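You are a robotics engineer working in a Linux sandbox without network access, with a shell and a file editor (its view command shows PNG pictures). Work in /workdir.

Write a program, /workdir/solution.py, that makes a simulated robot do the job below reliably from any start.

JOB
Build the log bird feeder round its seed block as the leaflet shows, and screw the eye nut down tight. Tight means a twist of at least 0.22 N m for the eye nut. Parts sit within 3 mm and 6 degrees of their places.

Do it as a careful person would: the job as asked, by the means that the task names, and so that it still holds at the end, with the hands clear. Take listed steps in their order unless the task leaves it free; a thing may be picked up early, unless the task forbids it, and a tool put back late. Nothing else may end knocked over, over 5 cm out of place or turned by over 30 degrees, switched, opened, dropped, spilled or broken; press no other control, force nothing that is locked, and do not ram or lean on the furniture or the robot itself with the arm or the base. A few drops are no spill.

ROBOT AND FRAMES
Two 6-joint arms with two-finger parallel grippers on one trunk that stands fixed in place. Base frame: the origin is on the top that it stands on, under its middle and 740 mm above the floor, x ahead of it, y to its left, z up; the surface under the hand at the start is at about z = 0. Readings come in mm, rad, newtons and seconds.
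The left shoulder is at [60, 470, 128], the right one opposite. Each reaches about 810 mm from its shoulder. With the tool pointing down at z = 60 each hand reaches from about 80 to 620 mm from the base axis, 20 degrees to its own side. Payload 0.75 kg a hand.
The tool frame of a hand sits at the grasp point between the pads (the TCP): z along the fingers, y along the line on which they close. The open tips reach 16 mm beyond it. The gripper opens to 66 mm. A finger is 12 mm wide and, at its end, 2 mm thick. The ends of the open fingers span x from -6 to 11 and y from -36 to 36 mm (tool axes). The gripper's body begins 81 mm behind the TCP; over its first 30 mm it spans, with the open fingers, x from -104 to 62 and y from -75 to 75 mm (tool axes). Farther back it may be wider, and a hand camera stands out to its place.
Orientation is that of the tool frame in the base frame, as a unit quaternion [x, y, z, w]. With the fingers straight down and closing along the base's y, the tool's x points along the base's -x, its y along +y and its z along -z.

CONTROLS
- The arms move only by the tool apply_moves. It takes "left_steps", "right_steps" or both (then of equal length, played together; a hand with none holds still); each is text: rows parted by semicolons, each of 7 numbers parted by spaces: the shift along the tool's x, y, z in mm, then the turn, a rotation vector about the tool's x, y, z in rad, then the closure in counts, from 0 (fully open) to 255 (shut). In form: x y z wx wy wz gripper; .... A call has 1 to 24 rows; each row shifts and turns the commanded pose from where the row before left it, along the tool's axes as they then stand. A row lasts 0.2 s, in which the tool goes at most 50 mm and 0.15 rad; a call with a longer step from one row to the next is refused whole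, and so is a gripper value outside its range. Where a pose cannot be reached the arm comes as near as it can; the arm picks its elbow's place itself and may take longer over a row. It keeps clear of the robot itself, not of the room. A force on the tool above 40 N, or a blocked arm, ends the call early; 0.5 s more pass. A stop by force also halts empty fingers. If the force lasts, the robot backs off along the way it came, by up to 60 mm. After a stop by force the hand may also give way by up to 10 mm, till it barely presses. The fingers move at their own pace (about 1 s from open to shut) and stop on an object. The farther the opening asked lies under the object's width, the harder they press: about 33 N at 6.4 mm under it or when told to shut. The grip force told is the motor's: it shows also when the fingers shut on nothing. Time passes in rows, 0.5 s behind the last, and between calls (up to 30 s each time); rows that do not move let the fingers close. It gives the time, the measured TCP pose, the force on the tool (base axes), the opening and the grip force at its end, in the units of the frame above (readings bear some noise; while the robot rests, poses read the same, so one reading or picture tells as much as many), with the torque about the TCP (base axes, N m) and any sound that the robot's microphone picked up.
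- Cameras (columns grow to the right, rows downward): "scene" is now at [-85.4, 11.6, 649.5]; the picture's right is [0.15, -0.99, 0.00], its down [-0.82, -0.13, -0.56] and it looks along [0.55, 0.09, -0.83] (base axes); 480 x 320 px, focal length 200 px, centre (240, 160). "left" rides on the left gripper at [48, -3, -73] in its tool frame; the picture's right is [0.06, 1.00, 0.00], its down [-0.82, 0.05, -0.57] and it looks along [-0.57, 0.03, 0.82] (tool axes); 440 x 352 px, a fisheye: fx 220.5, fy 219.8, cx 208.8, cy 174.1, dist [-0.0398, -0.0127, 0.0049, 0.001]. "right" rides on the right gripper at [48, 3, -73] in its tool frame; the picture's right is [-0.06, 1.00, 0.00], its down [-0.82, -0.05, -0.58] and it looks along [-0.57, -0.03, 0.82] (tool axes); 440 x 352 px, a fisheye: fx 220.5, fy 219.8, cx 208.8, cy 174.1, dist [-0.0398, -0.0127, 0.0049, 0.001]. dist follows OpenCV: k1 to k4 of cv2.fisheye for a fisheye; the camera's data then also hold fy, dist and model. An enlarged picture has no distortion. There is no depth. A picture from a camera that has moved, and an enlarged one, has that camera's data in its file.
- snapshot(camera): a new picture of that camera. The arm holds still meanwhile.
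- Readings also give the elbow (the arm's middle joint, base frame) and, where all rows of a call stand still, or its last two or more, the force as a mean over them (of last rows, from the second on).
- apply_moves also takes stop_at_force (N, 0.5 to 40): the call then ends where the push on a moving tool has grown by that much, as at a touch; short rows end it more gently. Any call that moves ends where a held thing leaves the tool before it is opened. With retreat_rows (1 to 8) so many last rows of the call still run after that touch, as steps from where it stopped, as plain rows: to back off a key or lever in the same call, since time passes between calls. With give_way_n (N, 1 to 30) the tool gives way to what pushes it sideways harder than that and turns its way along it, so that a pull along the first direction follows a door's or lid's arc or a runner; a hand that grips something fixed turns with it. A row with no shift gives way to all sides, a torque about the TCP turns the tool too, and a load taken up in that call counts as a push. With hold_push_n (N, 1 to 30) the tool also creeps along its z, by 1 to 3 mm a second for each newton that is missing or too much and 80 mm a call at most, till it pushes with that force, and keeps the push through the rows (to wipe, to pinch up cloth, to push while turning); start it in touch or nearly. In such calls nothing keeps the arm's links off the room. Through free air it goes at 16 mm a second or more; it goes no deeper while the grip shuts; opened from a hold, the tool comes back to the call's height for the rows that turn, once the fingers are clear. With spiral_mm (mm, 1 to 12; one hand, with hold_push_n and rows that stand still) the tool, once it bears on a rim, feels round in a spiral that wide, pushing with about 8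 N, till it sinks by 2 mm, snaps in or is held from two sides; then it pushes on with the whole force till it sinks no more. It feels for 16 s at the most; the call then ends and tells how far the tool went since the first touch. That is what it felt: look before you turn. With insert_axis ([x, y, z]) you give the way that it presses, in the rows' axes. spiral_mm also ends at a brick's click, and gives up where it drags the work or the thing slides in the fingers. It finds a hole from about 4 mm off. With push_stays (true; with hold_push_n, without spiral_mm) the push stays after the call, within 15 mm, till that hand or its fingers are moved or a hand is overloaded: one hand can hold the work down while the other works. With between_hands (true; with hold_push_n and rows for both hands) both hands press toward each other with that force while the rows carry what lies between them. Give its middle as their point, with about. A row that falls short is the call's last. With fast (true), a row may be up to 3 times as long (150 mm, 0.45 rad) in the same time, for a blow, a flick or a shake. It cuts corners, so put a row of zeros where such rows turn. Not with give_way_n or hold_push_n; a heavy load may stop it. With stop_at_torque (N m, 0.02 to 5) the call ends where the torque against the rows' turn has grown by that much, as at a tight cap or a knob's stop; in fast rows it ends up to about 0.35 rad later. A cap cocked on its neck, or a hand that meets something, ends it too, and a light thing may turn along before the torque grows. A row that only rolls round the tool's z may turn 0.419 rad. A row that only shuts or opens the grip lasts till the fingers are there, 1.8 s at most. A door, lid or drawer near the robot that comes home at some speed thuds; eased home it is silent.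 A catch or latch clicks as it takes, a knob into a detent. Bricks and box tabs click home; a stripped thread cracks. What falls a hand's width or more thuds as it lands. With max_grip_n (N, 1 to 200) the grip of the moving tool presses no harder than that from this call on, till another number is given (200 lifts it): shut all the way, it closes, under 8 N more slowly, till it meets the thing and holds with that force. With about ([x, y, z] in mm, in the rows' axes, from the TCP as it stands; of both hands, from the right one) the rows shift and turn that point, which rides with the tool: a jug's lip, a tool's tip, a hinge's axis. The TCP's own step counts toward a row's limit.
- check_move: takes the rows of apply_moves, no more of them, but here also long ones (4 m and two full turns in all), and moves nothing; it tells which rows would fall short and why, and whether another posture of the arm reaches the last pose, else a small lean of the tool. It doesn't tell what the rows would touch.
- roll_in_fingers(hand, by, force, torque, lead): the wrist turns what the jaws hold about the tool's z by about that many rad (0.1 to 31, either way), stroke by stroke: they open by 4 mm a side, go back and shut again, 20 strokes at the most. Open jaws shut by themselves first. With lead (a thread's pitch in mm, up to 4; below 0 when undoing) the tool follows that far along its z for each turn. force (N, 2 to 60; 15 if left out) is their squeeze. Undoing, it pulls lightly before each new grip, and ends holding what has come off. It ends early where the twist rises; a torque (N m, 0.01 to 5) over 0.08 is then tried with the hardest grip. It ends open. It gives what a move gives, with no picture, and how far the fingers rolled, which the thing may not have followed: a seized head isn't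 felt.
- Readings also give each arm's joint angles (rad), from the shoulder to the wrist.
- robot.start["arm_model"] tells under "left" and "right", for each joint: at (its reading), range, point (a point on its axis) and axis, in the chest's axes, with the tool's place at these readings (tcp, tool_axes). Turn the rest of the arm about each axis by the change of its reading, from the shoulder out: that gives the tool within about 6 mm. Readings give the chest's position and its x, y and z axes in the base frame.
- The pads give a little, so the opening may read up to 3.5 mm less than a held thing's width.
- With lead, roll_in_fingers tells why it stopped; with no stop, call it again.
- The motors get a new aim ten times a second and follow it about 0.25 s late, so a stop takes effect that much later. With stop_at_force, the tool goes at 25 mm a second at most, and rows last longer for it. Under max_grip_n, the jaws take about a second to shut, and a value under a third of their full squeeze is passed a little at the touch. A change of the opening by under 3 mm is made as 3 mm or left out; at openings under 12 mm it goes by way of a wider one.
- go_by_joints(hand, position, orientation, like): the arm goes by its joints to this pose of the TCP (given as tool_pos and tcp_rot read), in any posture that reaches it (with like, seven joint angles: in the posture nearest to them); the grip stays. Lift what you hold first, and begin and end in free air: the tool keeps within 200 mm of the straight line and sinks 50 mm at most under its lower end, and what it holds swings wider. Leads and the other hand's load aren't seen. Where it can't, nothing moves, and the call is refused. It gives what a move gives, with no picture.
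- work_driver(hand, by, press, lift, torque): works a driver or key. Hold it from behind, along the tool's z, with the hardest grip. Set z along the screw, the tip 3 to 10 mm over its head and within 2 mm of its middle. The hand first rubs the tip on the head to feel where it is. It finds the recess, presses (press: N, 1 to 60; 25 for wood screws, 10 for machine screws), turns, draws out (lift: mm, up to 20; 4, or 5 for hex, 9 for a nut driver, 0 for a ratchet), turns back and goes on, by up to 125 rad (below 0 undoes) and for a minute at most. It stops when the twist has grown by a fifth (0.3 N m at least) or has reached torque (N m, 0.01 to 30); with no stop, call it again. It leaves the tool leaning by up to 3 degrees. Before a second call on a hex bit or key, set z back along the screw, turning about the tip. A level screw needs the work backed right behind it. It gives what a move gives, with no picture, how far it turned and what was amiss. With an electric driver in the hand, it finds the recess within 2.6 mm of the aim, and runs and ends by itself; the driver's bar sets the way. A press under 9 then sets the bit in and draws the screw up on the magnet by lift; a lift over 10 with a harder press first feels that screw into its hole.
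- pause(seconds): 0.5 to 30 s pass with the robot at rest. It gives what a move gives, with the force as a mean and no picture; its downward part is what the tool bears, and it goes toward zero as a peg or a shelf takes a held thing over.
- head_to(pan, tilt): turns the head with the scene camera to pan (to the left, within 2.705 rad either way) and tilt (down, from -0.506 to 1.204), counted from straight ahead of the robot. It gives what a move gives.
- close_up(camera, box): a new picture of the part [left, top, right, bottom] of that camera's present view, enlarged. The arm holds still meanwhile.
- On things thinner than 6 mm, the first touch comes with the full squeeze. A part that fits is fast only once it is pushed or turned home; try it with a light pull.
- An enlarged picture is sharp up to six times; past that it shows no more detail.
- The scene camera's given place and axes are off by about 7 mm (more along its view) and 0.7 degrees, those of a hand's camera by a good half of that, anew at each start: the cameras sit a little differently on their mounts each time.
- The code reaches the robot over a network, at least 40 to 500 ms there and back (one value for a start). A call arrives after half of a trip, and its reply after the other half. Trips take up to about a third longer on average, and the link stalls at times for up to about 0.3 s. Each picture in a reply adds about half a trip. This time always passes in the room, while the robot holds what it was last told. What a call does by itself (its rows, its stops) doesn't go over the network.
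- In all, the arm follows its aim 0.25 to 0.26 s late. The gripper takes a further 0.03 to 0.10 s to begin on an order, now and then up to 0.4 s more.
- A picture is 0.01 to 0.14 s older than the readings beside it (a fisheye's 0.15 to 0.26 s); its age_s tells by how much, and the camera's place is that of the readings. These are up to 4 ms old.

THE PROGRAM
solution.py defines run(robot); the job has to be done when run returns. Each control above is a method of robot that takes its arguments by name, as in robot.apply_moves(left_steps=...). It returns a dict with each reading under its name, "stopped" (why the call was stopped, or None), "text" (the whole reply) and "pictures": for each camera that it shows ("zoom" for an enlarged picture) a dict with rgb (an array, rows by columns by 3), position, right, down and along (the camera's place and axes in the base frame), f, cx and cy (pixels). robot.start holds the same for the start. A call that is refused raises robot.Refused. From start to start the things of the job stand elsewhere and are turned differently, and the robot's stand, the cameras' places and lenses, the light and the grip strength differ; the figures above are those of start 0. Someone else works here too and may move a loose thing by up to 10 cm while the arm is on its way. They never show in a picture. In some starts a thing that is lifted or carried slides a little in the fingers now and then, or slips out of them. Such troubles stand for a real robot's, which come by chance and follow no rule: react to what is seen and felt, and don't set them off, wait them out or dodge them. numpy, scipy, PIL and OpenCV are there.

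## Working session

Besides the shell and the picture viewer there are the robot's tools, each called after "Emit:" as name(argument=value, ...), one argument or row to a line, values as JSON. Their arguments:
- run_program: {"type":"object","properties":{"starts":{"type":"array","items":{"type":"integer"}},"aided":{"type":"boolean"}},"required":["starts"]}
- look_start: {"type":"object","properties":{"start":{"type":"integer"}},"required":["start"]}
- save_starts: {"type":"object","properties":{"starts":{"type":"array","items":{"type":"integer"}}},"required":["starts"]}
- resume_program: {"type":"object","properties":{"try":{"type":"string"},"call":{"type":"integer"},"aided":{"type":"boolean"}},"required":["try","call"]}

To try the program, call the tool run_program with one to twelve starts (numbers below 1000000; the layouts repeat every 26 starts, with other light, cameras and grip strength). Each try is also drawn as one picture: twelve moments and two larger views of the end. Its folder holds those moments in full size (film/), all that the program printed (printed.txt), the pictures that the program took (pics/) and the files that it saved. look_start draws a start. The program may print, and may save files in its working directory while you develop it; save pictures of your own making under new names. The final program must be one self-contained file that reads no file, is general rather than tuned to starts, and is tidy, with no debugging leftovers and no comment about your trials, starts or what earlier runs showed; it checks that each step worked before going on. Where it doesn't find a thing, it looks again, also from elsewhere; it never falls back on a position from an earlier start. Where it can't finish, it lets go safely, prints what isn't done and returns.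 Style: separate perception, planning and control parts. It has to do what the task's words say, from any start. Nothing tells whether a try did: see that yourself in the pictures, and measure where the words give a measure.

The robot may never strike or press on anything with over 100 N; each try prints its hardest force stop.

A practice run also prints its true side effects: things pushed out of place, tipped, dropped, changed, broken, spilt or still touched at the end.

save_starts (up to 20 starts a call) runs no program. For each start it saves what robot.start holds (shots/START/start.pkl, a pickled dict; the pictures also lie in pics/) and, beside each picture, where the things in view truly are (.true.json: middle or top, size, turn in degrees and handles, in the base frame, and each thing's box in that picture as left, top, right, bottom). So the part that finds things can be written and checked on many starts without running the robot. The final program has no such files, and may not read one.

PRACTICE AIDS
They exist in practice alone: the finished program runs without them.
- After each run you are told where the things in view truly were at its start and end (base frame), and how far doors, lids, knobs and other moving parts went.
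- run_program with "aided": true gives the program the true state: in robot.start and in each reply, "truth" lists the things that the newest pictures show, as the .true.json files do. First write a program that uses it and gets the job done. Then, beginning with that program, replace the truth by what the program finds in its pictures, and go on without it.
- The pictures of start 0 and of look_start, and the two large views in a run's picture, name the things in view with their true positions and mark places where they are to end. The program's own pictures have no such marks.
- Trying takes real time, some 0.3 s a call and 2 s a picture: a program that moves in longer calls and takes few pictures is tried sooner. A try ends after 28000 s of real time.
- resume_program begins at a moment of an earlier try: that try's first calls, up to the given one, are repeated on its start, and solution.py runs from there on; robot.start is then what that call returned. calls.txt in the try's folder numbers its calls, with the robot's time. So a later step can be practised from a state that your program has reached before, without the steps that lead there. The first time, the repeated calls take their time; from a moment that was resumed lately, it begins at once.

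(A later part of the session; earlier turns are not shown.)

```bash
cd /workdir && cat src/d_search.py
```

```text
# ======================================================================================
# Perception: finding the parts
# ======================================================================================

def find_table(view):
    """The table, as the outline of the patches of mat at its level."""
    points = np.moveaxis(np.mgrid[0:800:4, -800:800:4, 0:1][..., 0], 0, -1)
    pixels = view.project(points)
    mat = (view.shows(pixels) & (view.likeness(pixels, MAT) > 0.3)).astype(np.uint8)
    patch = points[cv2.morphologyEx(mat, cv2.MORPH_OPEN, np.ones((6, 6))) > 0][:, :2]
    corners = cv2.approxPolyDP(cv2.convexHull(patch.astype(np.float32)), 6, True)[:, 0]
    return Body(np.eye(4), Backdrop([Solid(extrude(corners, 2, -2, 0), MAT)], step=40.0))


def surroundings(table):
    """The room that the arms keep out of: the furniture beside the table, and the mast of the head."""
    low, high = table.shape.low[1] - 25, table.shape.high[1] + 50
    boxes = [((0, low - 300, 0), (900, low, 230)), ((0, high, 0), (900, high + 300, 230)), ((0, -60, 0), (70, 60, 600))]
    return Body(np.eye(4), Shape([Solid(block(*box), ANY) for box in boxes], step=200.0))


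def on_table(table, part):
    return table.shape.distance(part.position[None] * (1, 1, 0))[0] < 40 + part.kind.size / 2


def rest_belief(kind, height=None, slip=6.0, swing=8.0, tilt=np.inf):
    """The information about a part that lies somewhere near here, on a level top."""
    tilt = min(kind.wobble, tilt)
    return information((slip, slip, height or min(0.05 + kind.wobble / 2, 2.0)), (tilt, tilt, swing))


def levelling(kind, poses):
    """The rotation vector that takes a part in a pose (or in each of several) to the nearest of its ways to lie."""
    ups = kind.lyings[np.argmax(poses[..., 2, :3] @ kind.lyings[:, 2, :3].T, axis=-1), 2, :3]
    return np.cross(np.einsum('...ij,...j->...i', poses[..., :3, :3], ups), Z)


def levelled(kind, where):
    return nudge(where @ shift(*kind.centre), np.array([0, 0, 0, *levelling(kind, where)])) @ shift(*-kind.centre)


def lower(part, eye, grounds):
    """Level a part (but for the nut), and slide it along the line of sight till it rests on the grounds or on the table."""
    if part.kind is not NUT:
        part.pose = levelled(part.kind, part.pose)
    play = np.array([(x, y, 0.0) for x, y in itertools.product((-4, -2, 0, 2, 4), repeat=2)])
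    for _ in range(2):
        gap = part.position[2]
        if part.kind not in FIXTURES:
            edges = carry(part.pose, part.shape.points)
            dots = (edges[np.argsort(edges[:, 2])[:len(edges) // 2:2]] + play[:, None]).reshape(-1, 3)
            above = part.position + 1e5 * Z
            gaps = np.minimum((first_hit(grounds, above, dots - above)[0] - 1) * 1e5, dots[:, 2])
            gap = np.where(gaps > gaps.mean() - 60, gaps, np.inf).reshape(len(play), -1).min(axis=1).max()
        ray = part.position - eye
        part.pose = shift(*(ray * -gap / ray[2])) @ part.pose


def distinct(kind, poses, scores, count, spacing):
    """Indices of the poses with the best scores, of which no two put the part in nearly the same place."""
    marks = carry(poses[:, None] @ kind.alike, kind.shape.high[None])[:, :, 0]
    chosen, left = [], np.argsort(-scores)
    while len(left) and len(chosen) < count:
        chosen.append(left[0])
        left = left[np.maximum(np.linalg.norm(marks[left] - marks[left[0], 0], axis=2).min(axis=1),
                               np.linalg.norm(poses[left, :3, 3] - poses[left[0], :3, 3], axis=1)) > spacing]
    return chosen


class Silhouettes:
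    """The cells of a grid that a small part covers, seen along z, in thousands of turns about its middle."""

    CELL, SIDE, PLAY = 1.6, 32, 7

    def __init__(self, kind):
        self.turns = np.tile(np.eye(4), (6000, 1, 1))
        self.turns[:, :3, :3] = Rotation.from_quat(np.random.default_rng(0).normal(size=(6000, 4))).as_matrix()
        self.turns = self.turns @ shift(*-kind.centre)
        cells = (carry(self.turns, kind.shape.skin)[..., :2] / self.CELL + self.SIDE / 2).astype(int)
        self.masks = np.zeros((6000, self.SIDE ** 2), np.float32)
        np.put_along_axis(self.masks, cells @ (self.SIDE, 1), self.CELL ** 2, axis=1)

    def match(self, worth):
        """For each turn, the pose in which the part covers the most worth (a function of points), and that sum."""
        half = self.SIDE // 2 + self.PLAY
        patch = worth((np.moveaxis(np.mgrid[-half:half, -half:half, 0:1][..., 0], 0, -1) + (0.5, 0.5, 0)) * self.CELL)
        windows = np.lib.stride_tricks.sliding_window_view(patch, (self.SIDE, self.SIDE))
        sums = self.masks @ windows.reshape(-1, self.SIDE ** 2).T
        poses = self.turns.copy()
        poses[:, :2, 3] += (np.column_stack(np.unravel_index(sums.argmax(axis=1), windows.shape[:2])) - self.PLAY) * self.CELL
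        return poses, sums.max(axis=1)


NUT_OUTLINES = Silhouettes(NUT)


class Search:
    """Finds parts in a view, where they explain its colours better than the known bodies do."""

    PITCH = 2
    SAMPLES = 160

    def __init__(self, view, table, known, seed):
        self.view, self.table, self.known = view, table, []
        self.random = np.random.default_rng(seed)
        self.size = view.size // self.PITCH
        self.pixels = np.mgrid[:self.size[1], :self.size[0]][::-1].reshape(2, -1).T * self.PITCH
        self.rays = view.rays(self.pixels)
        self.likeness = LIKENESS[view.colour[self.pixels[:, 1], self.pixels[:, 0]]]
        self.reach, self.material = np.full(len(self.rays), np.inf), np.full(len(self.rays), ANY)
        self.speckle = self._contrast(5, 11, 0.04)
        for body in (table, *known):
            self.add(body)

    def _contrast(self, wide, blur, full):
        """How much each pixel's brightness stands out from that of a window so wide, from 0 to 1."""
        grey = self.view.rgb.mean(axis=2).astype(np.uint8)
        contrast = cv2.blur(np.abs(np.log((grey + 8.0) / (cv2.medianBlur(grey, wide) + 8.0))), (blur, blur))
        return np.minimum(contrast[self.pixels[:, 1], self.pixels[:, 0]] / full, 1)

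    def add(self, body):
        self.known.append(body)
        reach, material = first_hit([body], self.view.position, self.rays)
        closer = reach < self.reach
        self.reach[closer], self.material[closer] = reach[closer], material[closer]
        self.gains = None

    def _gains(self):
        """For each pixel and material, how much better it would explain the pixel.

        Seed is speckled; wood in the shade looks much like copper; what the leaflet shows does not count.
        """
        expected = np.where(self.material == ANY, 0.6, self.likeness[np.arange(len(self.rays)), self.material])
        gains = self.likeness - expected[:, None]
        gains[:, SEED] = self.likeness[:, SEED] * self.speckle ** 2 - expected
        gains[np.isin(self.material, (WOOD, BOARD, RED, SEED)), COPPER] *= 0.45
        gains[self.material == PAPER] = 0
        return gains

    def gain(self, kind, poses):
        """For each pose, how much better such a part there would explain the colours (-1 to 1)."""
        shape, few = kind.looks, slice(self.SAMPLES * (4 if kind in FIXTURES else 1))
        points = carry(poses, shape.skin[few])
        toward = self.view.position - points
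        distance = np.linalg.norm(toward, axis=-1)
        weight = np.maximum(np.sum(toward * (shape.skin_normals[few] @ np.swapaxes(poses[:, :3, :3], 1, 2)), axis=-1), 0)
        pixels = self.view.project(points)
        cell = np.clip(pixels / self.PITCH + 0.5, 0, self.size - 1).astype(int) @ (1, self.size[0])
        seen = self.view.shows(pixels) & (distance < self.reach[cell] + (0 if kind in FIXTURES else 25))
        return np.sum(self.gains[cell, shape.skin_materials[few]] * weight * seen, axis=1) / (weight.sum(axis=1) + 1e-9)

    def guesses(self, kind, rest, tries=5000, keep=60):
        """The best few poses of a part that lies in this way: random guesses, bred toward more gain."""
        shape, random = kind.looks, self.random
        merit = np.maximum(self.gains[:, np.unique(shape.skin_materials)].max(axis=1) - 0.2, 0) ** 2
        merit = merit * (self.material != ANY) + 1e-9
        picks = random.choice(len(merit), tries, p=merit / merit.sum())
        pixels, poses = self.pixels[picks], np.tile(rest, (tries, 1, 1))
        if kind not in FIXTURES:
            behind = self.view.position[2] + self.rays[picks, 2] * np.minimum(self.reach[picks], 1e4)
            poses[:, 2, 3] += np.where(np.arange(tries) % 3, 10, np.clip(behind, 0, 200))
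        poses[:, :3] = about(2, random.uniform(0, 2 * np.pi, tries)) @ poses[:, :3]
        spots = np.einsum('nij,nj->ni', poses[:, :3, :3], random.choice(shape.skin, tries)) + poses[:, :3, 3]
        poses[:, :3, 3] += self.view.on_level(pixels, spots[:, 2:]) - spots
        size = kind.size
        for spread in (1.0, 0.6, 0.35, 0.2, 0.1):
            poses = self._best(kind, poses, keep, size * spread / 8)[0]
            young = np.repeat(poses, 16, axis=0)
            young[:, :3, :3] = about(2, random.normal(size=len(young)) * 25 * DEG * spread) @ young[:, :3, :3]
            young[:, :2, 3] += random.normal(size=(len(young), 2)) * size / 8 * spread
            poses = np.vstack([poses, young])
            keep = keep * 3 // 4
        return self._best(kind, poses, 6, size / 6)

    def _best(self, kind, poses, count, spacing):
        gain = self.gain(kind, poses)
        chosen = distinct(kind, poses, gain, count, spacing)
        return poses[chosen], gain[chosen]

    def _steel(self):
        """A picture of how much each pixel looks like steel on bare ground: it glints, and it mirrors the warm room."""
        scale = self.view.focal[0] / (1.2 * self.view.position[2])
        colour = cv2.GaussianBlur(self.view.rgb, (0, 0), max(0.5 * scale, 0.8))[self.pixels[:, 1], self.pixels[:, 0]] + 8
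        redness = np.log(colour[:, 0] / colour[:, 1]).reshape(self.size[::-1])
        disc = cv2.getStructuringElement(cv2.MORPH_ELLIPSE, (int(26 * scale / self.PITCH) | 1,) * 2)
        on_tray = redness.ravel()[self.material == TRAY]
        ground = np.maximum(cv2.morphologyEx(redness, cv2.MORPH_OPEN, disc), np.percentile(on_tray, 30) if len(on_tray) else -1)
        warmth = np.clip((redness - ground) / 0.06 - 0.3, 0, 1)
        grey = self.likeness[:, [STEEL, TRAY, MAT, BLACK]].max(axis=1)
        glint = (grey * self._contrast(int(26 * scale) | 1, 1, 0.25)).reshape(warmth.shape)
        plain, bare = (cv2.erode(np.isin(self.material, materials).astype(np.uint8).reshape(warmth.shape), np.ones((7, 7)))
                       for materials in ((TRAY, MAT), (TRAY, MAT, BOARD)))
        wooden = CHANCE[self.view.colour[self.pixels[:, 1], self.pixels[:, 0]]][:, [WOOD, SEED]].sum(axis=1).reshape(warmth.shape)
        return (np.where(plain, 1 - (1 - warmth) * (1 - 0.4 * glint), glint * bare) * (1 - wooden)).astype(np.float32)

    def _nut_guesses(self, steel, spot):
        """Poses in which the nut's silhouette covers the most steel round a spot: some at rest, some leaning; and that area."""
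        frame = pose(spot, axes_from(spot - self.view.position, X))
        poses, covered = NUT_OUTLINES.match(lambda cells: steel(carry(frame, cells)) - 0.3)
        poses = frame @ poses
        lean = np.linalg.norm(levelling(NUT, poses), axis=1)
        fits = covered > max(60, covered.max() / 2)
        resting, leaning = (poses[kept][distinct(NUT, poses[kept], covered[kept], 9, 9.0)]
                            for kept in (fits & (lean < 0.3), fits & (lean > 0.3) & (lean < 0.7)))
        guesses = [*(levelled(NUT, where) for where in resting), *leaning]
        lowered = [shift(*(frame[:3, 2] * (8 - carry(guess, NUT.dots)[:, 2].min()) / frame[2, 2])) @ guess for guess in guesses]
        return lowered, covered.max()

    def _find_nut(self):
        """The nut, which may lean in any way: at one of the largest spots of steel, in the turn whose edges suit best."""
        view, picture = self.view, self._steel()

        def steel(points):
            pixels = view.project(points)
            return view.sample(picture, pixels / self.PITCH) * view.shows(pixels)

        points = np.moveaxis(np.mgrid[240:800:2, -700:700:2, 20:21][..., 0], 0, -1)
        distance = np.linalg.norm(points - view.position, axis=-1)
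        areas = cv2.GaussianBlur(steel(points) ** 2 * (view.position[2] - 20) / distance * (distance < 2 * view.focal[0]), (0, 0), 5)
        best, support, least = None, 0.0, areas.max() / 2
        for _ in range(3):
            spot = points.reshape(-1, 3)[np.argmax(areas)]
            guesses, covered = self._nut_guesses(steel, spot) if areas.max() > least else ([], 0)
            areas[np.linalg.norm(points - spot, axis=-1) < 40] = 0
            if guesses:
                nut = Part(NUT, guesses[0])
                share = best_fit([(view, [nut], self.known)], nut, guesses, rest_belief(NUT, 6.0, 10.0))[0]
                nut.mix_ups = [inverse(nut.pose) @ guess for guess in guesses]
                on_tray = any(body.shape is PARTS_TRAY.shape and apart(body.pose, nut.pose)[0] < 190 for body in self.known)
                merit = share + covered / 800 - (0.1 if on_tray else 0.25)
                best, support = max((best, support), (nut, merit), key=lambda option: option[1])
        return best, support

    def find(self, kind):
        """The likeliest further part of this kind, and the share of its outline that the view bears out."""
        if kind is NUT:
            return self._find_nut()
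        if self.gains is None:
            self.gains = self._gains()
        guesses = [guess for rest in kind.rests for guess in zip(*self.guesses(kind, rest))]
        for rack in (body for body in self.known if body.shape is RACK.shape and kind is LOG):
            guesses += zip(rack.pose @ RACK_SLOTS, self.gain(kind, rack.pose @ RACK_SLOTS) * 1.1)
        guesses.sort(key=lambda guess: -guess[1])
        best, merit, support = None, 0.0, 0.0
        for where, gain in guesses:
            if gain < max(0.1, 0.6 * guesses[0][1]) or support > 0.85:
                break
            body = Body(where, kind.looks)
            fit = Fit([(self.view, [body], self.known)], {body: rest_belief(kind, 12.0, 10.0)})
            fit.run((12.0, 6.0, 3.0, 1.5)[kind not in FIXTURES:])
            share, gain = weighed(fit.support(body)), self.gain(kind, body.pose[None])[0]
            part = Part(kind, body.pose)
            if on_table(self.table, part) and gain > 0.1 and share * gain ** 0.5 > merit:
                best, merit, support = part, share * gain ** 0.5, share
        return best, support


class World:
    """What is known of the things on the table. It is stale when something is not where it was."""

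    def __init__(self):
        self.table, self.room, self.parts, self.stale = None, None, [], False
        self.last_seen, self.searches = {}, 0

    def of(self, *kinds):
        return [part for part in self.parts if part.kind in kinds]

    def loose(self, *kinds):
        """The parts that still lie about."""
        return [part for part in self.of(*kinds or KINDS) if part.parent is None and part.kind not in FIXTURES]

    def lacks(self, kind):
        return len(self.of(kind)) < kind.count

    @property
    def floor(self):
        return next(iter(self.of(FLOOR)), None)

    def feeder(self):
        """The floor, and the parts that sit on it."""
        return [self.floor] + [part for part in self.parts if part.parent is self.floor]

    def on_seat(self, kind, seat):
        return [part for part in self.of(kind) if part.parent is self.floor and apart(part.local, seat)[0] < 14]

    def open_steps(self):
        """The steps that have empty seats: each a kind of part and those seats."""
        steps = [(kind, [seat for seat in seats if not self.on_seat(kind, seat)]) for kind, seats in STEPS]
        return [step for step in steps if step[1]]

    def doubt_top(self):
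        """Cast doubt on the parts of the last step that has been begun."""
        layers = [[part for seat in seats for part in self.on_seat(kind, seat)] for kind, seats in STEPS]
        for part in next((layer for layer in layers[::-1] if layer), ()):
            part.sure = False

    def forget(self, part):
        self.last_seen[part.kind] = part.middle
        self.parts.remove(part)

    def discover(self, view, kinds, blockers, bars):
        """Add and return the lacking parts of these kinds that the view shows; the bars are ever lower shares of outline.

        Bits of other things look like the nut, so it comes last and has to meet the first bar.
        """
        count = len(self.parts)
        rounds = [(bar, [kind for kind in kinds if kind is not NUT]) for bar in bars] + [(bars[0], [NUT] * (NUT in kinds))]
        for bar, sought in rounds:
            lacking = [kind for kind in sought if self.lacks(kind)]
            self.searches += 1
            search = lacking and Search(view, self.table, [*self.parts, *blockers], self.searches)
            for kind in lacking:
                while self.lacks(kind):
                    part, support = search.find(kind)
                    if support < bar:
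                        break
                    search.add(part)
                    self.parts.append(part)
        return self.parts[count:]
```

```bash
cd /workdir && cat src/j_hands.py
```

```text
# ======================================================================================
# Control: handling the parts
# ======================================================================================

HARDEST = 200.0
TIGHT = 0.3


class Hands:
    """What the hands do with the parts, each step guided and checked by looks or by feel."""

    def __init__(self, rig, world, eyes):
        self.rig, self.world, self.eyes = rig, world, eyes
        self.gauges = {arm: TwistGauge() for arm in rig.arms}
        self.random = np.random.default_rng(0)

    def obstacles(self):
        """The surroundings, and the parts that no hand holds."""
        held = [arm.held for arm in self.rig.arms]
        return [body for body in (self.world.room, *self.world.parts) if body not in held]

    def space(self, arm, but=None):
        """The room that all things, but perhaps one, leave to an arm."""
        other = self.rig.other(arm)
        return Space([body for body in (*self.obstacles(), *other.bodies, other.held) if body not in (None, but)])

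    def need_room(self, arm, goal, opening, but=None):
        """Make sure that there is still room for a hand at its goal, which a look may have changed."""
        if clearance(arm.link, arm.drift.posture(goal)[None], opening, self.space(arm, but))[0] < -2:
            raise Trouble(f'there is no room for the {arm.side} hand')

    @staticmethod
    def rest_pose(arm):
        return tool_at((300, np.sign(arm.link.shoulder[1]) * 480, 290))

    def park(self, arm):
        if apart(arm.hand.pose, self.rest_pose(arm))[0] > 40:
            arm.travel(self.rest_pose(arm), self.space(arm))

    def back_off(self, arm):
        arm.glide(arm.hand.pose @ shift(z=-BACK_OFF))
        self.withdraw(arm)

    def withdraw(self, arm):
        """Draw a hand straight out from among things: upward if it holds a part, else backward."""
        if arm.held and arm.held.kind is NUT and apart(arm.held.pose, self.world.floor.pose @ shift(z=ROD_TOP))[0] < 6:
            self.leave_if_caught(arm)
        space = self.space(arm)
        if not arm.held and arm.closure == SHUT:
            arm.spread(arm.opening + 12)
        for _ in range(10 if arm.held else 2):
            goal = shift(z=25) @ arm.hand.pose if arm.held else arm.hand.pose @ shift(z=-20)
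            posture, cost = strain(arm.link, goal)
            now, then = clearance(arm.link, np.array([arm.joints, posture]), arm.opening, space, arm.load())
            if now > (6 if arm.held else 15) or then < min(now - 3, 0) or not np.isfinite(cost) or jumps([arm.joints, posture]):
                return
            arm.glide(goal, pace=8.0, free=False)

    def orient(self, arm):
        """Learn anew where a hand truly is, from an overview; take another one unless it shows things clearly."""
        side = np.sign(arm.link.shoulder[1])
        for x, y, lean, toward in ((400, 300, -10, -30), (430, 260, 0, -55), (380, 330, -15, -10), (400, 300, -10, -30)):
            arm.drift.forget()
            arm.travel(tool_at((x, side * y, 230), lean, side * toward), self.space(arm))
            with contextlib.suppress(Trouble):
                if self.eyes.look(arm) > 0.68:
                    return

    def view(self, place, distance, part=None):
        """Bring an empty hand's camera so near to a place, where perhaps a part lies; return the arm."""
        blockers = [body for body in self.obstacles() if body is not part]
        plan = plan_view(self.rig.arms, place, distance, Space(self.obstacles()), blockers, self.random)
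        if plan is None:
            return None
        arm, goal = plan
        self.park(self.rig.other(arm))
        arm.travel(goal, self.space(arm))
        arm.spread(FULL_OPENING)
        return arm

    def approach(self, arm, station, **sights):
        """Go to a station near things; where the hand's place there is in doubt, look from farther back first."""
        for back in (130.0, 70.0):
            doubt = arm.drift.doubt(arm.drift.posture(station))
            if np.sqrt(np.trace(doubt[:3, :3])) > back / 14:
                stops = [station @ shift(z=-back), shift(z=back / 2) @ station @ shift(z=-back / 2), shift(z=back) @ station]
                costs = stance_costs(arm.link, np.array([stops]), arm.opening, self.space(arm))
                if np.isfinite(costs.min()):
                    arm.travel(stops[np.argmin(costs)], self.space(arm))
                    self.eyes.look(arm, **sights)
        arm.travel(station, self.space(arm))

    def close_on(self, grip, helper=None, sink=0.0, force=None):
        """Bring the fingers round a part, guided by the hand's camera, and close them."""
        arm, part, tool = grip.arm, grip.part, grip.tool
        part.sure = False
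        arm.spread(grip.width + (10 if helper else 12))
        self.approach(arm, part.pose @ tool @ shift(z=-BACK_OFF), helper=helper)
        for _ in range(3):
            close = (part.middle, 45.0) if part.kind in (COLLAR, NUT) else None
            if self.eyes.look(arm, part, close=close, helper=helper) < part.kind.bar:
                raise Trouble(f'the {part.kind.name} is not where it was')
            self.need_room(arm, part.pose @ tool, arm.opening, part)
            station = part.pose @ tool @ shift(z=-BACK_OFF)
            distance, angle = apart(station, arm.hand.pose)
            if distance < 7 and angle < 5:
                break
            arm.travel(station, self.space(arm))
        arm.glide(part.pose @ tool @ shift(z=-14), within=2.0)
        arm.glide(part.pose @ tool, within=1.3)
        if sink:
            arm.glide(shift(z=-sink) @ part.pose @ tool, pace=4.0, free=False)
        arm.squeeze(force or part.kind.squeeze)
        if abs(arm.opening + 1.5 - grip.width) > 4:
            raise Trouble(f'the fingers have not closed on the {part.kind.name}')
        part.attach(arm.hand)
        arm.held, arm.width, part.sure = part, grip.width, True

    def take(self, grip):
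        arm = grip.arm
        self.park(self.rig.other(arm))
        self.close_on(grip, sink=3.0 * (grip.part.kind is COLLAR and grip.part.pose[2, 2] > 0))
        arm.glide(shift(z=25) @ arm.hand.pose)
        self.withdraw(arm)

    def leave(self, arm, parent, local, room):
        """Let go of the held part, which then has this pose, opening by so much; and back off."""
        part = arm.held
        part.parent, part.local = parent, local
        arm.let_go(room)
        self.back_off(arm)
        return part

    def put_down(self, arm, place):
        """Lay the held part on a level top, in this pose."""
        place_in_air = shift(z=arm.held.kind.drop) @ place
        self.approach(arm, shift(z=25) @ place_in_air @ inverse(arm.held.local))
        with contextlib.suppress(Trouble):
            self.eyes.look(arm)
        arm.glide(shift(z=-3) @ place_in_air @ inverse(arm.held.local), pace=5.0, free=False)
        arm.held.sure = False
        self.leave(arm, None, place, 10)

    def pinch(self, grip):
        """Lift the collar by its cone, which slides out of a firm grip; a light one holds it, if not every time."""
        arm, collar = grip.arm, grip.part
        for _ in range(8):
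            self.close_on(grip, sink=4.0, force=4.0)
            stood = collar.pose
            with contextlib.suppress(Slip):
                arm.glide(shift(z=13) @ arm.hand.pose, pace=3.0, free=False)
                if arm.opening > 24:
                    return
                arm.glide(stood @ inverse(collar.local), pace=3.0, free=False)
            collar.parent, collar.local, arm.held = None, stood, None
        raise Trouble('the collar slides out of the fingers')

    def perch(self, collar):
        """Set the collar on a rail that is narrower than it, so that the fingers can reach past its rim."""
        plan = plan_perch(self.rig.arms, collar, rail_spots(self.world), Space(self.obstacles()))
        if plan is None:
            raise Trouble('there is no way to take the collar to a rail')
        grip, place = plan
        arm = grip.arm
        self.park(self.rig.other(arm))
        self.pinch(grip)
        arm.travel(shift(z=13) @ place @ inverse(collar.local), self.space(arm), pace=12.0)
        rail = min(self.world.of(PARTS_TRAY, RACK), key=lambda part: apart(part.pose, place)[0])
        place = inverse(rail.pose) @ place
        self.eyes.look(arm, rail)
        arm.glide(shift(z=3) @ rail.pose @ place @ inverse(collar.local), pace=4.0, within=1.2)
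        self.leave(arm, None, pose((*collar.position[:2], RAIL_TOP)), 12)

    def hand_over(self, giver, place, grip):
        """Hold the part at this place in the air, and have the other hand take it."""
        self.park(grip.arm)
        giver.travel(place @ inverse(giver.held.local), self.space(giver))
        self.eyes.look(giver)
        self.close_on(grip._replace(part=giver.held), giver)
        giver.let_go(10)
        self.back_off(giver)
        self.park(giver)

    def lose(self, arm):
        """Note that the held part has slipped: perhaps onto its seat, else to somewhere else."""
        part, arm.held, floor = arm.held, None, self.world.floor
        kind, seats = self.world.open_steps()[0]
        below = [seat for seat in seats if np.linalg.norm((part.pose - floor.pose @ seat)[:2, 3]) < 10]
        if below and kind is part.kind:
            part.parent, part.local, part.sure = floor, below[0], False
        else:
            self.world.forget(part)

    def hover(self, arm, seat, height):
        return shift(z=height) @ self.world.floor.pose @ seat @ inverse(arm.held.local)

    def misfit(self, arm, seat, marks):
        """How far the marks of the held part are from their places."""
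        return carry(arm.held.pose, marks) - carry(self.world.floor.pose @ seat, marks)

    def align(self, arm, seat, height, marks, within, **sights):
        """Look and correct, till the marks of the held part are within so many mm of straight above their places."""
        for _ in range(5):
            self.eyes.look(arm, **sights)
            error = self.misfit(arm, seat, marks)
            if np.linalg.norm(error[:, :2], axis=1).max() < within and np.abs(error[:, 2] - height).max() < 2.0:
                return
            arm.settle(self.hover(arm, seat, height), 0.7 * within, carry(arm.held.local, marks))

    def release(self, arm, seat, helper=None):
        """Leave the held part on its seat, and see whether it sits right."""
        arm.held.sure = False
        self.eyes.judge(helper or arm, self.leave(arm, self.world.floor, seat, 7))

    def lead(self, arm, place, depth):
        """The shift, in the floor's frame, that a dip by so many mm takes back at this place."""
        floor = self.world.floor.pose
        return shift(*(-depth * arm.swerve((floor @ place)[:3, 3]) @ floor[:3, :3]))

    def sink(self, arm, seat, marks, beyond):
        """Dip the held part so many mm beyond its seat; tell how high over it the part has stayed."""
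        arm.dip(self.misfit(arm, seat, marks)[:, 2].mean() + beyond)
        return self.misfit(arm, seat, marks)[:, 2].mean()

    def lay(self, arm, seat):
        """Lay the held log or gable into the notches, anew while it stays high, and leave the wall upright."""
        part, marks = arm.held, [(-NOTCH_AT, 0, 0), (NOTCH_AT, 0, 0)]
        self.approach(arm, self.hover(arm, seat, 25))
        self.eyes.look(arm)
        self.need_room(arm, self.hover(arm, seat, 0), arm.width + 7)
        aim = self.lead(arm, seat, 6.0) @ seat
        for _ in range(3):
            arm.glide(self.hover(arm, aim, 8))
            self.align(arm, aim, 8, marks, 1.0)
            home = self.sink(arm, seat, marks, 2.0) < 1.0 or self.sink(arm, seat, marks, 5.0) < 1.8
            if home:
                break
        arm.settle(self.hover(arm, seat, 0), 1.9, carry(part.local, marks))
        self.release(arm, seat)
        part.sure = part.sure and home

    def watch(self, arm, seat):
        """Bring the other hand's camera to where it sees the held part come down on its seat; return that arm or None."""
        helper, is_nut = self.rig.other(arm), arm.held.kind is NUT
        seated = [self.hover(arm, seat @ turn(Z, -angle), 0) for angle in np.linspace(0, FIRST_TURN, 3 if is_nut else 1)]
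        stations = (arm.hand.pose, *seated, seated[-1] @ shift(z=-BACK_OFF))
        busy = [body for station in stations for body in arm.bodies_at(station, arm.opening)]
        height, distance = (ROD_TOP + 3, 170.0) if is_nut else (130.0, 260.0)
        space, place = Space([*self.obstacles(), *busy, arm.held]), carry(self.world.floor.pose, height * Z)
        plan = plan_view([helper], place, distance, space, busy, self.random, 62.0, is_nut * unit(place - arm.camera.position))
        if plan:
            helper.travel(plan[1], self.space(helper))
            helper.spread(FULL_OPENING)
        return plan and helper

    def sight_rod(self, arm, above, rod, helper):
        """From beside a station above it, look past the held part at the tip of the rod."""
        aside = np.maximum(arm.camera.pose[:3, 1], (-1, -1, 0))
        stations = np.array([shift(*(aside * distance)) @ above for distance in (25, 15, 0)])
        arm.glide(stations[np.argmax(np.isfinite(stance_costs(arm.link, stations[None], arm.opening, self.space(arm))))])
        for _ in range(2):
            self.eyes.look(arm, self.world.floor, close=(rod - 5 * Z, 35.0), helper=helper)

    def entries(self, arm, seat, depth):
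        """Set the held part's hole on the tip of the rod and lower it by about so much, again and again.

        Each time, this yields the sights that guide it: for the roof and the nut, the other hand
        watches. After two misses the aim is varied in a widening spiral.
        """
        kind, floor = arm.held.kind, self.world.floor
        top, mouth, rod = entry_height(kind, seat), [kind.mouth * Z], carry(floor.pose, ROD_TOP * Z)
        self.approach(arm, self.hover(arm, seat, top + 15))
        helper = self.watch(arm, seat) if kind in (ROOF, NUT) else None
        self.eyes.look(arm, helper=helper, head=(rod - 90 * Z, 150.0))
        close = {ROOF: (rod - 80 * Z, 125.0), COLLAR: (rod, 40.0), NUT: (rod + 8 * Z, 40.0)}.get(kind)
        sights = dict(helper=helper, head=(rod - 20 * Z, 110.0), close=close)
        self.need_room(arm, self.hover(arm, seat, kind.drop), arm.width + 7)
        lead = self.lead(arm, shift(z=ROD_TOP), 3.0)
        for attempt in range(8):
            if attempt and not np.isfinite(strain(arm.link, self.hover(arm, seat, top))[1]):
                break
            if kind in (COLLAR, NUT) and attempt % 3 == 0:
                self.sight_rod(arm, self.hover(arm, seat, top + 15), rod, helper)
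            scatter = rotation(2.4 * attempt * Z)[0] * (attempt > 1) * (0.6 + 0.2 * attempt)
            aim = shift(*scatter) @ lead @ seat
            arm.glide(self.hover(arm, aim, top + 3))
            self.align(arm, aim, top + 3, mouth, 0.5, **sights)
            self.sink(arm, seat, mouth, depth + 3 - top)
            yield sights
        raise Trouble(f'the {kind.name} does not go over the rod')

    def thread(self, arm, seat):
        """Lower the held part down the rod onto its seat."""
        kind, top = arm.held.kind, entry_height(arm.held.kind, seat)
        for sights in self.entries(arm, seat, 6.0):
            self.eyes.look(arm, **sights)
            error = self.misfit(arm, seat, [kind.mouth * Z])[0]
            if error[2] < top - 3 and np.linalg.norm(error[:2]) < 5:
                break
            arm.dip(error[2] - top - 5)
        for height in np.linspace(top, 12, int(top / 50) + 1)[1:]:
            arm.glide(self.hover(arm, seat, height), pace=10.0, free=False)
            self.eyes.look(arm)
        arm.glide(self.hover(arm, seat, kind.drop), pace=4.0, free=False)
        self.release(arm, seat, sights['helper'])

    def start_nut(self, arm, seat):
        """Set the nut on the rod and give it its first turn, till the thread has caught."""
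        for _ in self.entries(arm, seat, 2.0):
            start, axis = self.hover(arm, seat, -5), self.world.floor.pose
            span = free_turn(arm.link, start, axis, FIRST_TURN, 2 * FIRST_TURN, self.space(arm))
            arm.trace(clockwise(start, axis, np.linspace(0, span, 30)), free=False)
            if self.leave_if_caught(arm):
                return

    def leave_if_caught(self, arm):
        """Pull lightly at the held nut, and leave it on the rod if it does not come up; tell whether it is left."""
        height = arm.held.position[2]
        arm.dip(-14.0)
        if arm.held.position[2] < height + 4.5:
            arm.dip(0.0)
            self.leave_nut(arm, ROD_TOP - 2)
        return not arm.held

    def leave_nut(self, arm, height):
        floor = self.world.floor
        angle = heading((inverse(floor.pose) @ arm.held.pose)[:3, 0])
        self.leave(arm, floor, shift(z=height) @ turn(Z, angle), 15)

    def stroke(self, nut):
        """Turn the nut on by one hand's stroke, bearing down so that the feeder stays; tell whether it is tight."""
        plan = plan_stroke(self.rig.arms, nut, Space([body for body in self.obstacles() if body is not nut]))
        if plan is None:
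            raise Trouble('no hand reaches the eye nut')
        grip, span = plan
        arm, gauge = grip.arm, self.gauges[grip.arm]
        self.park(self.rig.other(arm))
        self.close_on(grip, force=HARDEST)
        start, axis, height = arm.hand.pose, pose(nut.position), (inverse(self.world.floor.pose) @ nut.pose)[2, 3]
        span, angle, twists = free_turn(arm.link, start, axis, 9, span, self.space(arm)), 0.0, [0.0, 0.0]
        try:
            while angle < span and min(twists[-2:]) < TIGHT:
                loaded = twists[-1] > TIGHT / 2
                step = (span - angle) / np.ceil((span - angle) / (12 if loaded else 26))
                arm.bear_down(30.0 if loaded else 20.0)
                arm.trace(clockwise(start, axis, angle + np.linspace(0, step, 8)[1:]), pace=30.0, free=False)
                angle = round(angle + step, 3)
                twists.append(gauge.twist(arm.hand.pose, arm.torque))
            arm.bear_down(0.0)
        finally:
            self.leave_nut(arm, height - angle / 360)
        return min(twists[-2:]) >= TIGHT
```

```bash
cd /workdir && cat src/k_job.py
```

```text
# ======================================================================================
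# The job
# ======================================================================================

class Job:
    """Works through the leaflet's steps by what is known of the world, and recovers from troubles."""

    TRIES, STROKES = 12, 70

    def __init__(self, robot):
        self.rig, self.world = Rig(robot), World()
        self.eyes = Eyes(self.rig, self.world)
        self.hands = Hands(self.rig, self.world, self.eyes)
        self.tries, self.relaid = collections.Counter(), collections.Counter()
        self.upset, self.tight_strokes = False, 0

    def stage(self):
        """How many seats are still empty."""
        return sum(len(seats) for _, seats in self.world.open_steps())

    def holder(self):
        return next((arm for arm in self.rig.arms if arm.held), None)

    def done(self):
        """The nut is tight down on the collar; if it stands higher, it has to feel tight twice."""
        if self.stage() or not self.tight_strokes:
            return False
        return self.tight_strokes > 1 or self.world.of(NUT)[0].local[2, 3] < NUT_DOWN + 3

    def work(self):
        while not self.done() and self.tries[self.stage()] < (self.TRIES if self.stage() else self.STROKES):
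            self.tries[self.stage()] += 1
            self.attempt(self.advance)

    def attempt(self, action, *arguments):
        """Do something; a trouble is told and noted, for the next round to deal with."""
        try:
            action(*arguments)
        except (Trouble, ValueError) as trouble:
            print(f'Trouble: {trouble}')
            self.upset = True
            if isinstance(trouble, Slip) and trouble.arm.held:
                self.hands.lose(trouble.arm)

    def advance(self):
        """Put the next part in its place, or give the nut a stroke."""
        world = self.world
        if world.floor is None:
            self.begin()
        if self.upset:
            self.recover()
        if world.stale:
            self.survey()
        for arm in self.rig.arms:
            if arm.drift.lost:
                self.hands.orient(arm)
        while not self.holder() and not all(part.sure for part in world.feeder()):
            self.check(next(part for part in world.feeder() if not part.sure))
        if not self.stage():
            self.tight_strokes = self.tight_strokes + 1 if self.hands.stroke(world.of(NUT)[0]) else 0
            return
        kind, seats = world.open_steps()[0]
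        if self.holder() and (self.holder().held.kind is not kind or self.tries[self.stage()] % 3 == 0):
            self.set_aside(self.holder())
        seat = max(seats, key=lambda seat: self.planner(kind, seat).hardness) if len(seats) > 1 else seats[0]
        self.deliver(self.holder() or self.fetch(kind, seat), seat)

    def begin(self):
        """Raise both hands out of the head camera's view, set up the cameras and find the parts."""
        for arm in self.rig.arms:
            if not arm.aim_known:
                arm.follow((arm.joints - 0.22 * np.eye(6)[1])[None], free=False)
                arm.renew_aim(self.hands.rest_pose(arm))
            self.eyes.calibrate_hand(arm)
        self.eyes.first_survey()

    def recover(self):
        """Get the hands clear. What they may have disturbed has to be looked at again."""
        world = self.world
        if not self.holder() and any(np.linalg.norm((arm.hand.position - world.floor.position)[:2]) < 150 for arm in self.rig.arms):
            world.doubt_top()
        self.upset, world.stale = False, True
        for arm in sorted(self.rig.arms, key=lambda arm: bool(arm.held)):
            self.hands.withdraw(arm)

    def survey(self):
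        for arm in sorted(self.rig.arms, key=lambda arm: bool(arm.held)):
            self.hands.park(arm)
        self.eyes.survey()

    def check(self, part):
        """Look at a part of the feeder from a few sides. If it lies askew it is laid again; if it has gone it is sought."""
        findings = []
        while len(findings) < 3 and not part.sure:
            arm = self.hands.view(part.middle, near(part.kind), part)
            findings.append(self.eyes.judge(arm, part) if arm else Finding(0.4, 0.0, part.local))
        if part.sure:
            return
        findings = sorted((each for each in findings if each.share >= min(part.kind.bar + 0.08, 0.4)), key=lambda each: each.askew)
        if not findings:
            self.world.forget(part)
            self.world.doubt_top()
        elif findings[len(findings) // 2].askew > 1 and self.relaid[self.stage()] < 3:
            self.relaid[self.stage()] += 1
            part.parent, part.local = None, self.world.floor.pose @ findings[len(findings) // 2].local
        part.sure = True

    def locate(self, kind):
        """Look about till a loose part of this kind is known, and all such have been seen well."""
        world, places, surveyed = self.world, search_places(self.world, kind), False
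        for _ in range(30):
            doubtful = [part for part in world.loose(kind) if not part.sure]
            if doubtful:
                self.explore(kind, doubtful[0].middle, near(kind), doubtful[0])
            elif world.loose(kind):
                return
            elif not surveyed:
                self.survey()
                surveyed = True
            elif places:
                self.explore(kind, places.pop(0), 210.0)
        raise Trouble(f'no {kind.name} is to be found')

    def explore(self, kind, place, distance, part=None):
        arm = self.hands.view(place, distance, part)
        if arm:
            self.eyes.explore(arm, kind, place)
        elif part:
            self.world.forget(part)

    def planner(self, kind, seat):
        retry = max(self.tries[self.stage()] - 1, 0)
        return Planner(self.rig.arms, self.hands.obstacles(), kind, self.world.floor.pose @ seat, retry)

    def fetch(self, kind, seat):
        """Take up a part for this seat, first one that lies on the feeder; return the arm."""
        world = self.world
        self.locate(kind)
        parts = [part for part in world.loose(kind) if np.linalg.norm((part.middle - world.floor.position)[:2]) < 80]
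        parts = parts or world.loose(kind)
        if kind is COLLAR and parts[0].pose[2, 2] > 0.9 and parts[0].position[2] < RAIL_TOP - 3:
            self.hands.perch(parts[0])
        planner = self.planner(kind, seat)
        grip = planner.taking(parts) or planner.lifting(parts)
        if grip is None:
            parts[0].sure = False
            if self.tries[self.stage()] > 1:
                self.make_room(parts[0])
            raise Trouble(f'no hand can take the {kind.name}')
        self.hands.take(grip)
        return grip.arm

    def make_room(self, part):
        """Move the nearest of the loose parts round this one to somewhere else."""
        def gap(other):
            return other.shape.distance(carry(inverse(other.pose) @ part.pose, part.kind.dots)).min()

        for other in sorted((other for other in self.world.loose() if other is not part and gap(other) < 80), key=gap):
            grip = self.planner(other.kind, inverse(self.world.floor.pose) @ other.pose).lifting([other])
            if grip:
                self.hands.take(grip)
                self.set_aside(grip.arm, avoid=[elbow_room(part)])
                return

    def deliver(self, arm, seat):
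        """Seat the held part, handing it over first where that helps; if it cannot be seated as it is held, lay it down."""
        kind = arm.held.kind
        planner = self.planner(kind, seat)
        cost, place = planner.held_seating(arm)
        if cost > planner.HAND_OVER + planner.hardness:
            meeting = planner.meeting(arm, inverse(arm.held.local)[None], np.array([arm.width]), np.zeros(1))
            if meeting and meeting[2].cost < cost:
                self.hands.hand_over(arm, *meeting[1:])
                arm = meeting[2].arm
                cost, place = planner.held_seating(arm)
        if not np.isfinite(cost):
            self.set_aside(arm, planner)
            return
        self.hands.park(self.rig.other(arm))
        put = self.hands.start_nut if kind is NUT else self.hands.lay if kind.mouth is None else self.hands.thread
        put(arm, seat @ inverse(planner.seat) @ place)

    def set_aside(self, arm, planner=None, avoid=()):
        """Lay the held part down; given a planner, if possible so that there is a way from there to its seat."""
        kind = arm.held.kind
        for rests in (kind.lyings, hanging_poses(arm)):
            places = resting_places(arm, rests, self.world.table, [*self.hands.obstacles(), *avoid], self.hands.random)
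            if len(places):
                break
        else:
            raise Trouble(f'there is no place to lay the {kind.name} down')
        self.hands.park(self.rig.other(arm))
        useful = (place for place in places if planner and planner.taking([Part(kind, place)]))
        self.hands.put_down(arm, next(useful, places[0]))

    def finish(self):
        """Lay down what is still held, take the hands clear and tell how things stand."""
        for arm in self.rig.arms if self.world.floor else ():
            self.attempt(self.hands.withdraw, arm)
            for _ in range(3):
                if arm.held:
                    self.attempt(self.set_aside, arm)
            self.attempt(self.hands.park, arm)
        lacking = [f'{len(seats)} x {kind.name}' for kind, seats in self.world.open_steps()]
        if lacking:
            print('Not done. Still to be put in place: ' + ', '.join(lacking) + '; then the eye nut has to be tightened.')
        else:
            print('The feeder is built and the eye nut is tight.' if self.done() else 'Not done: the eye nut is not tight.')


def run(robot):
    job = Job(robot)
    try:
        job.work()
    finally:
        job.finish()
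```

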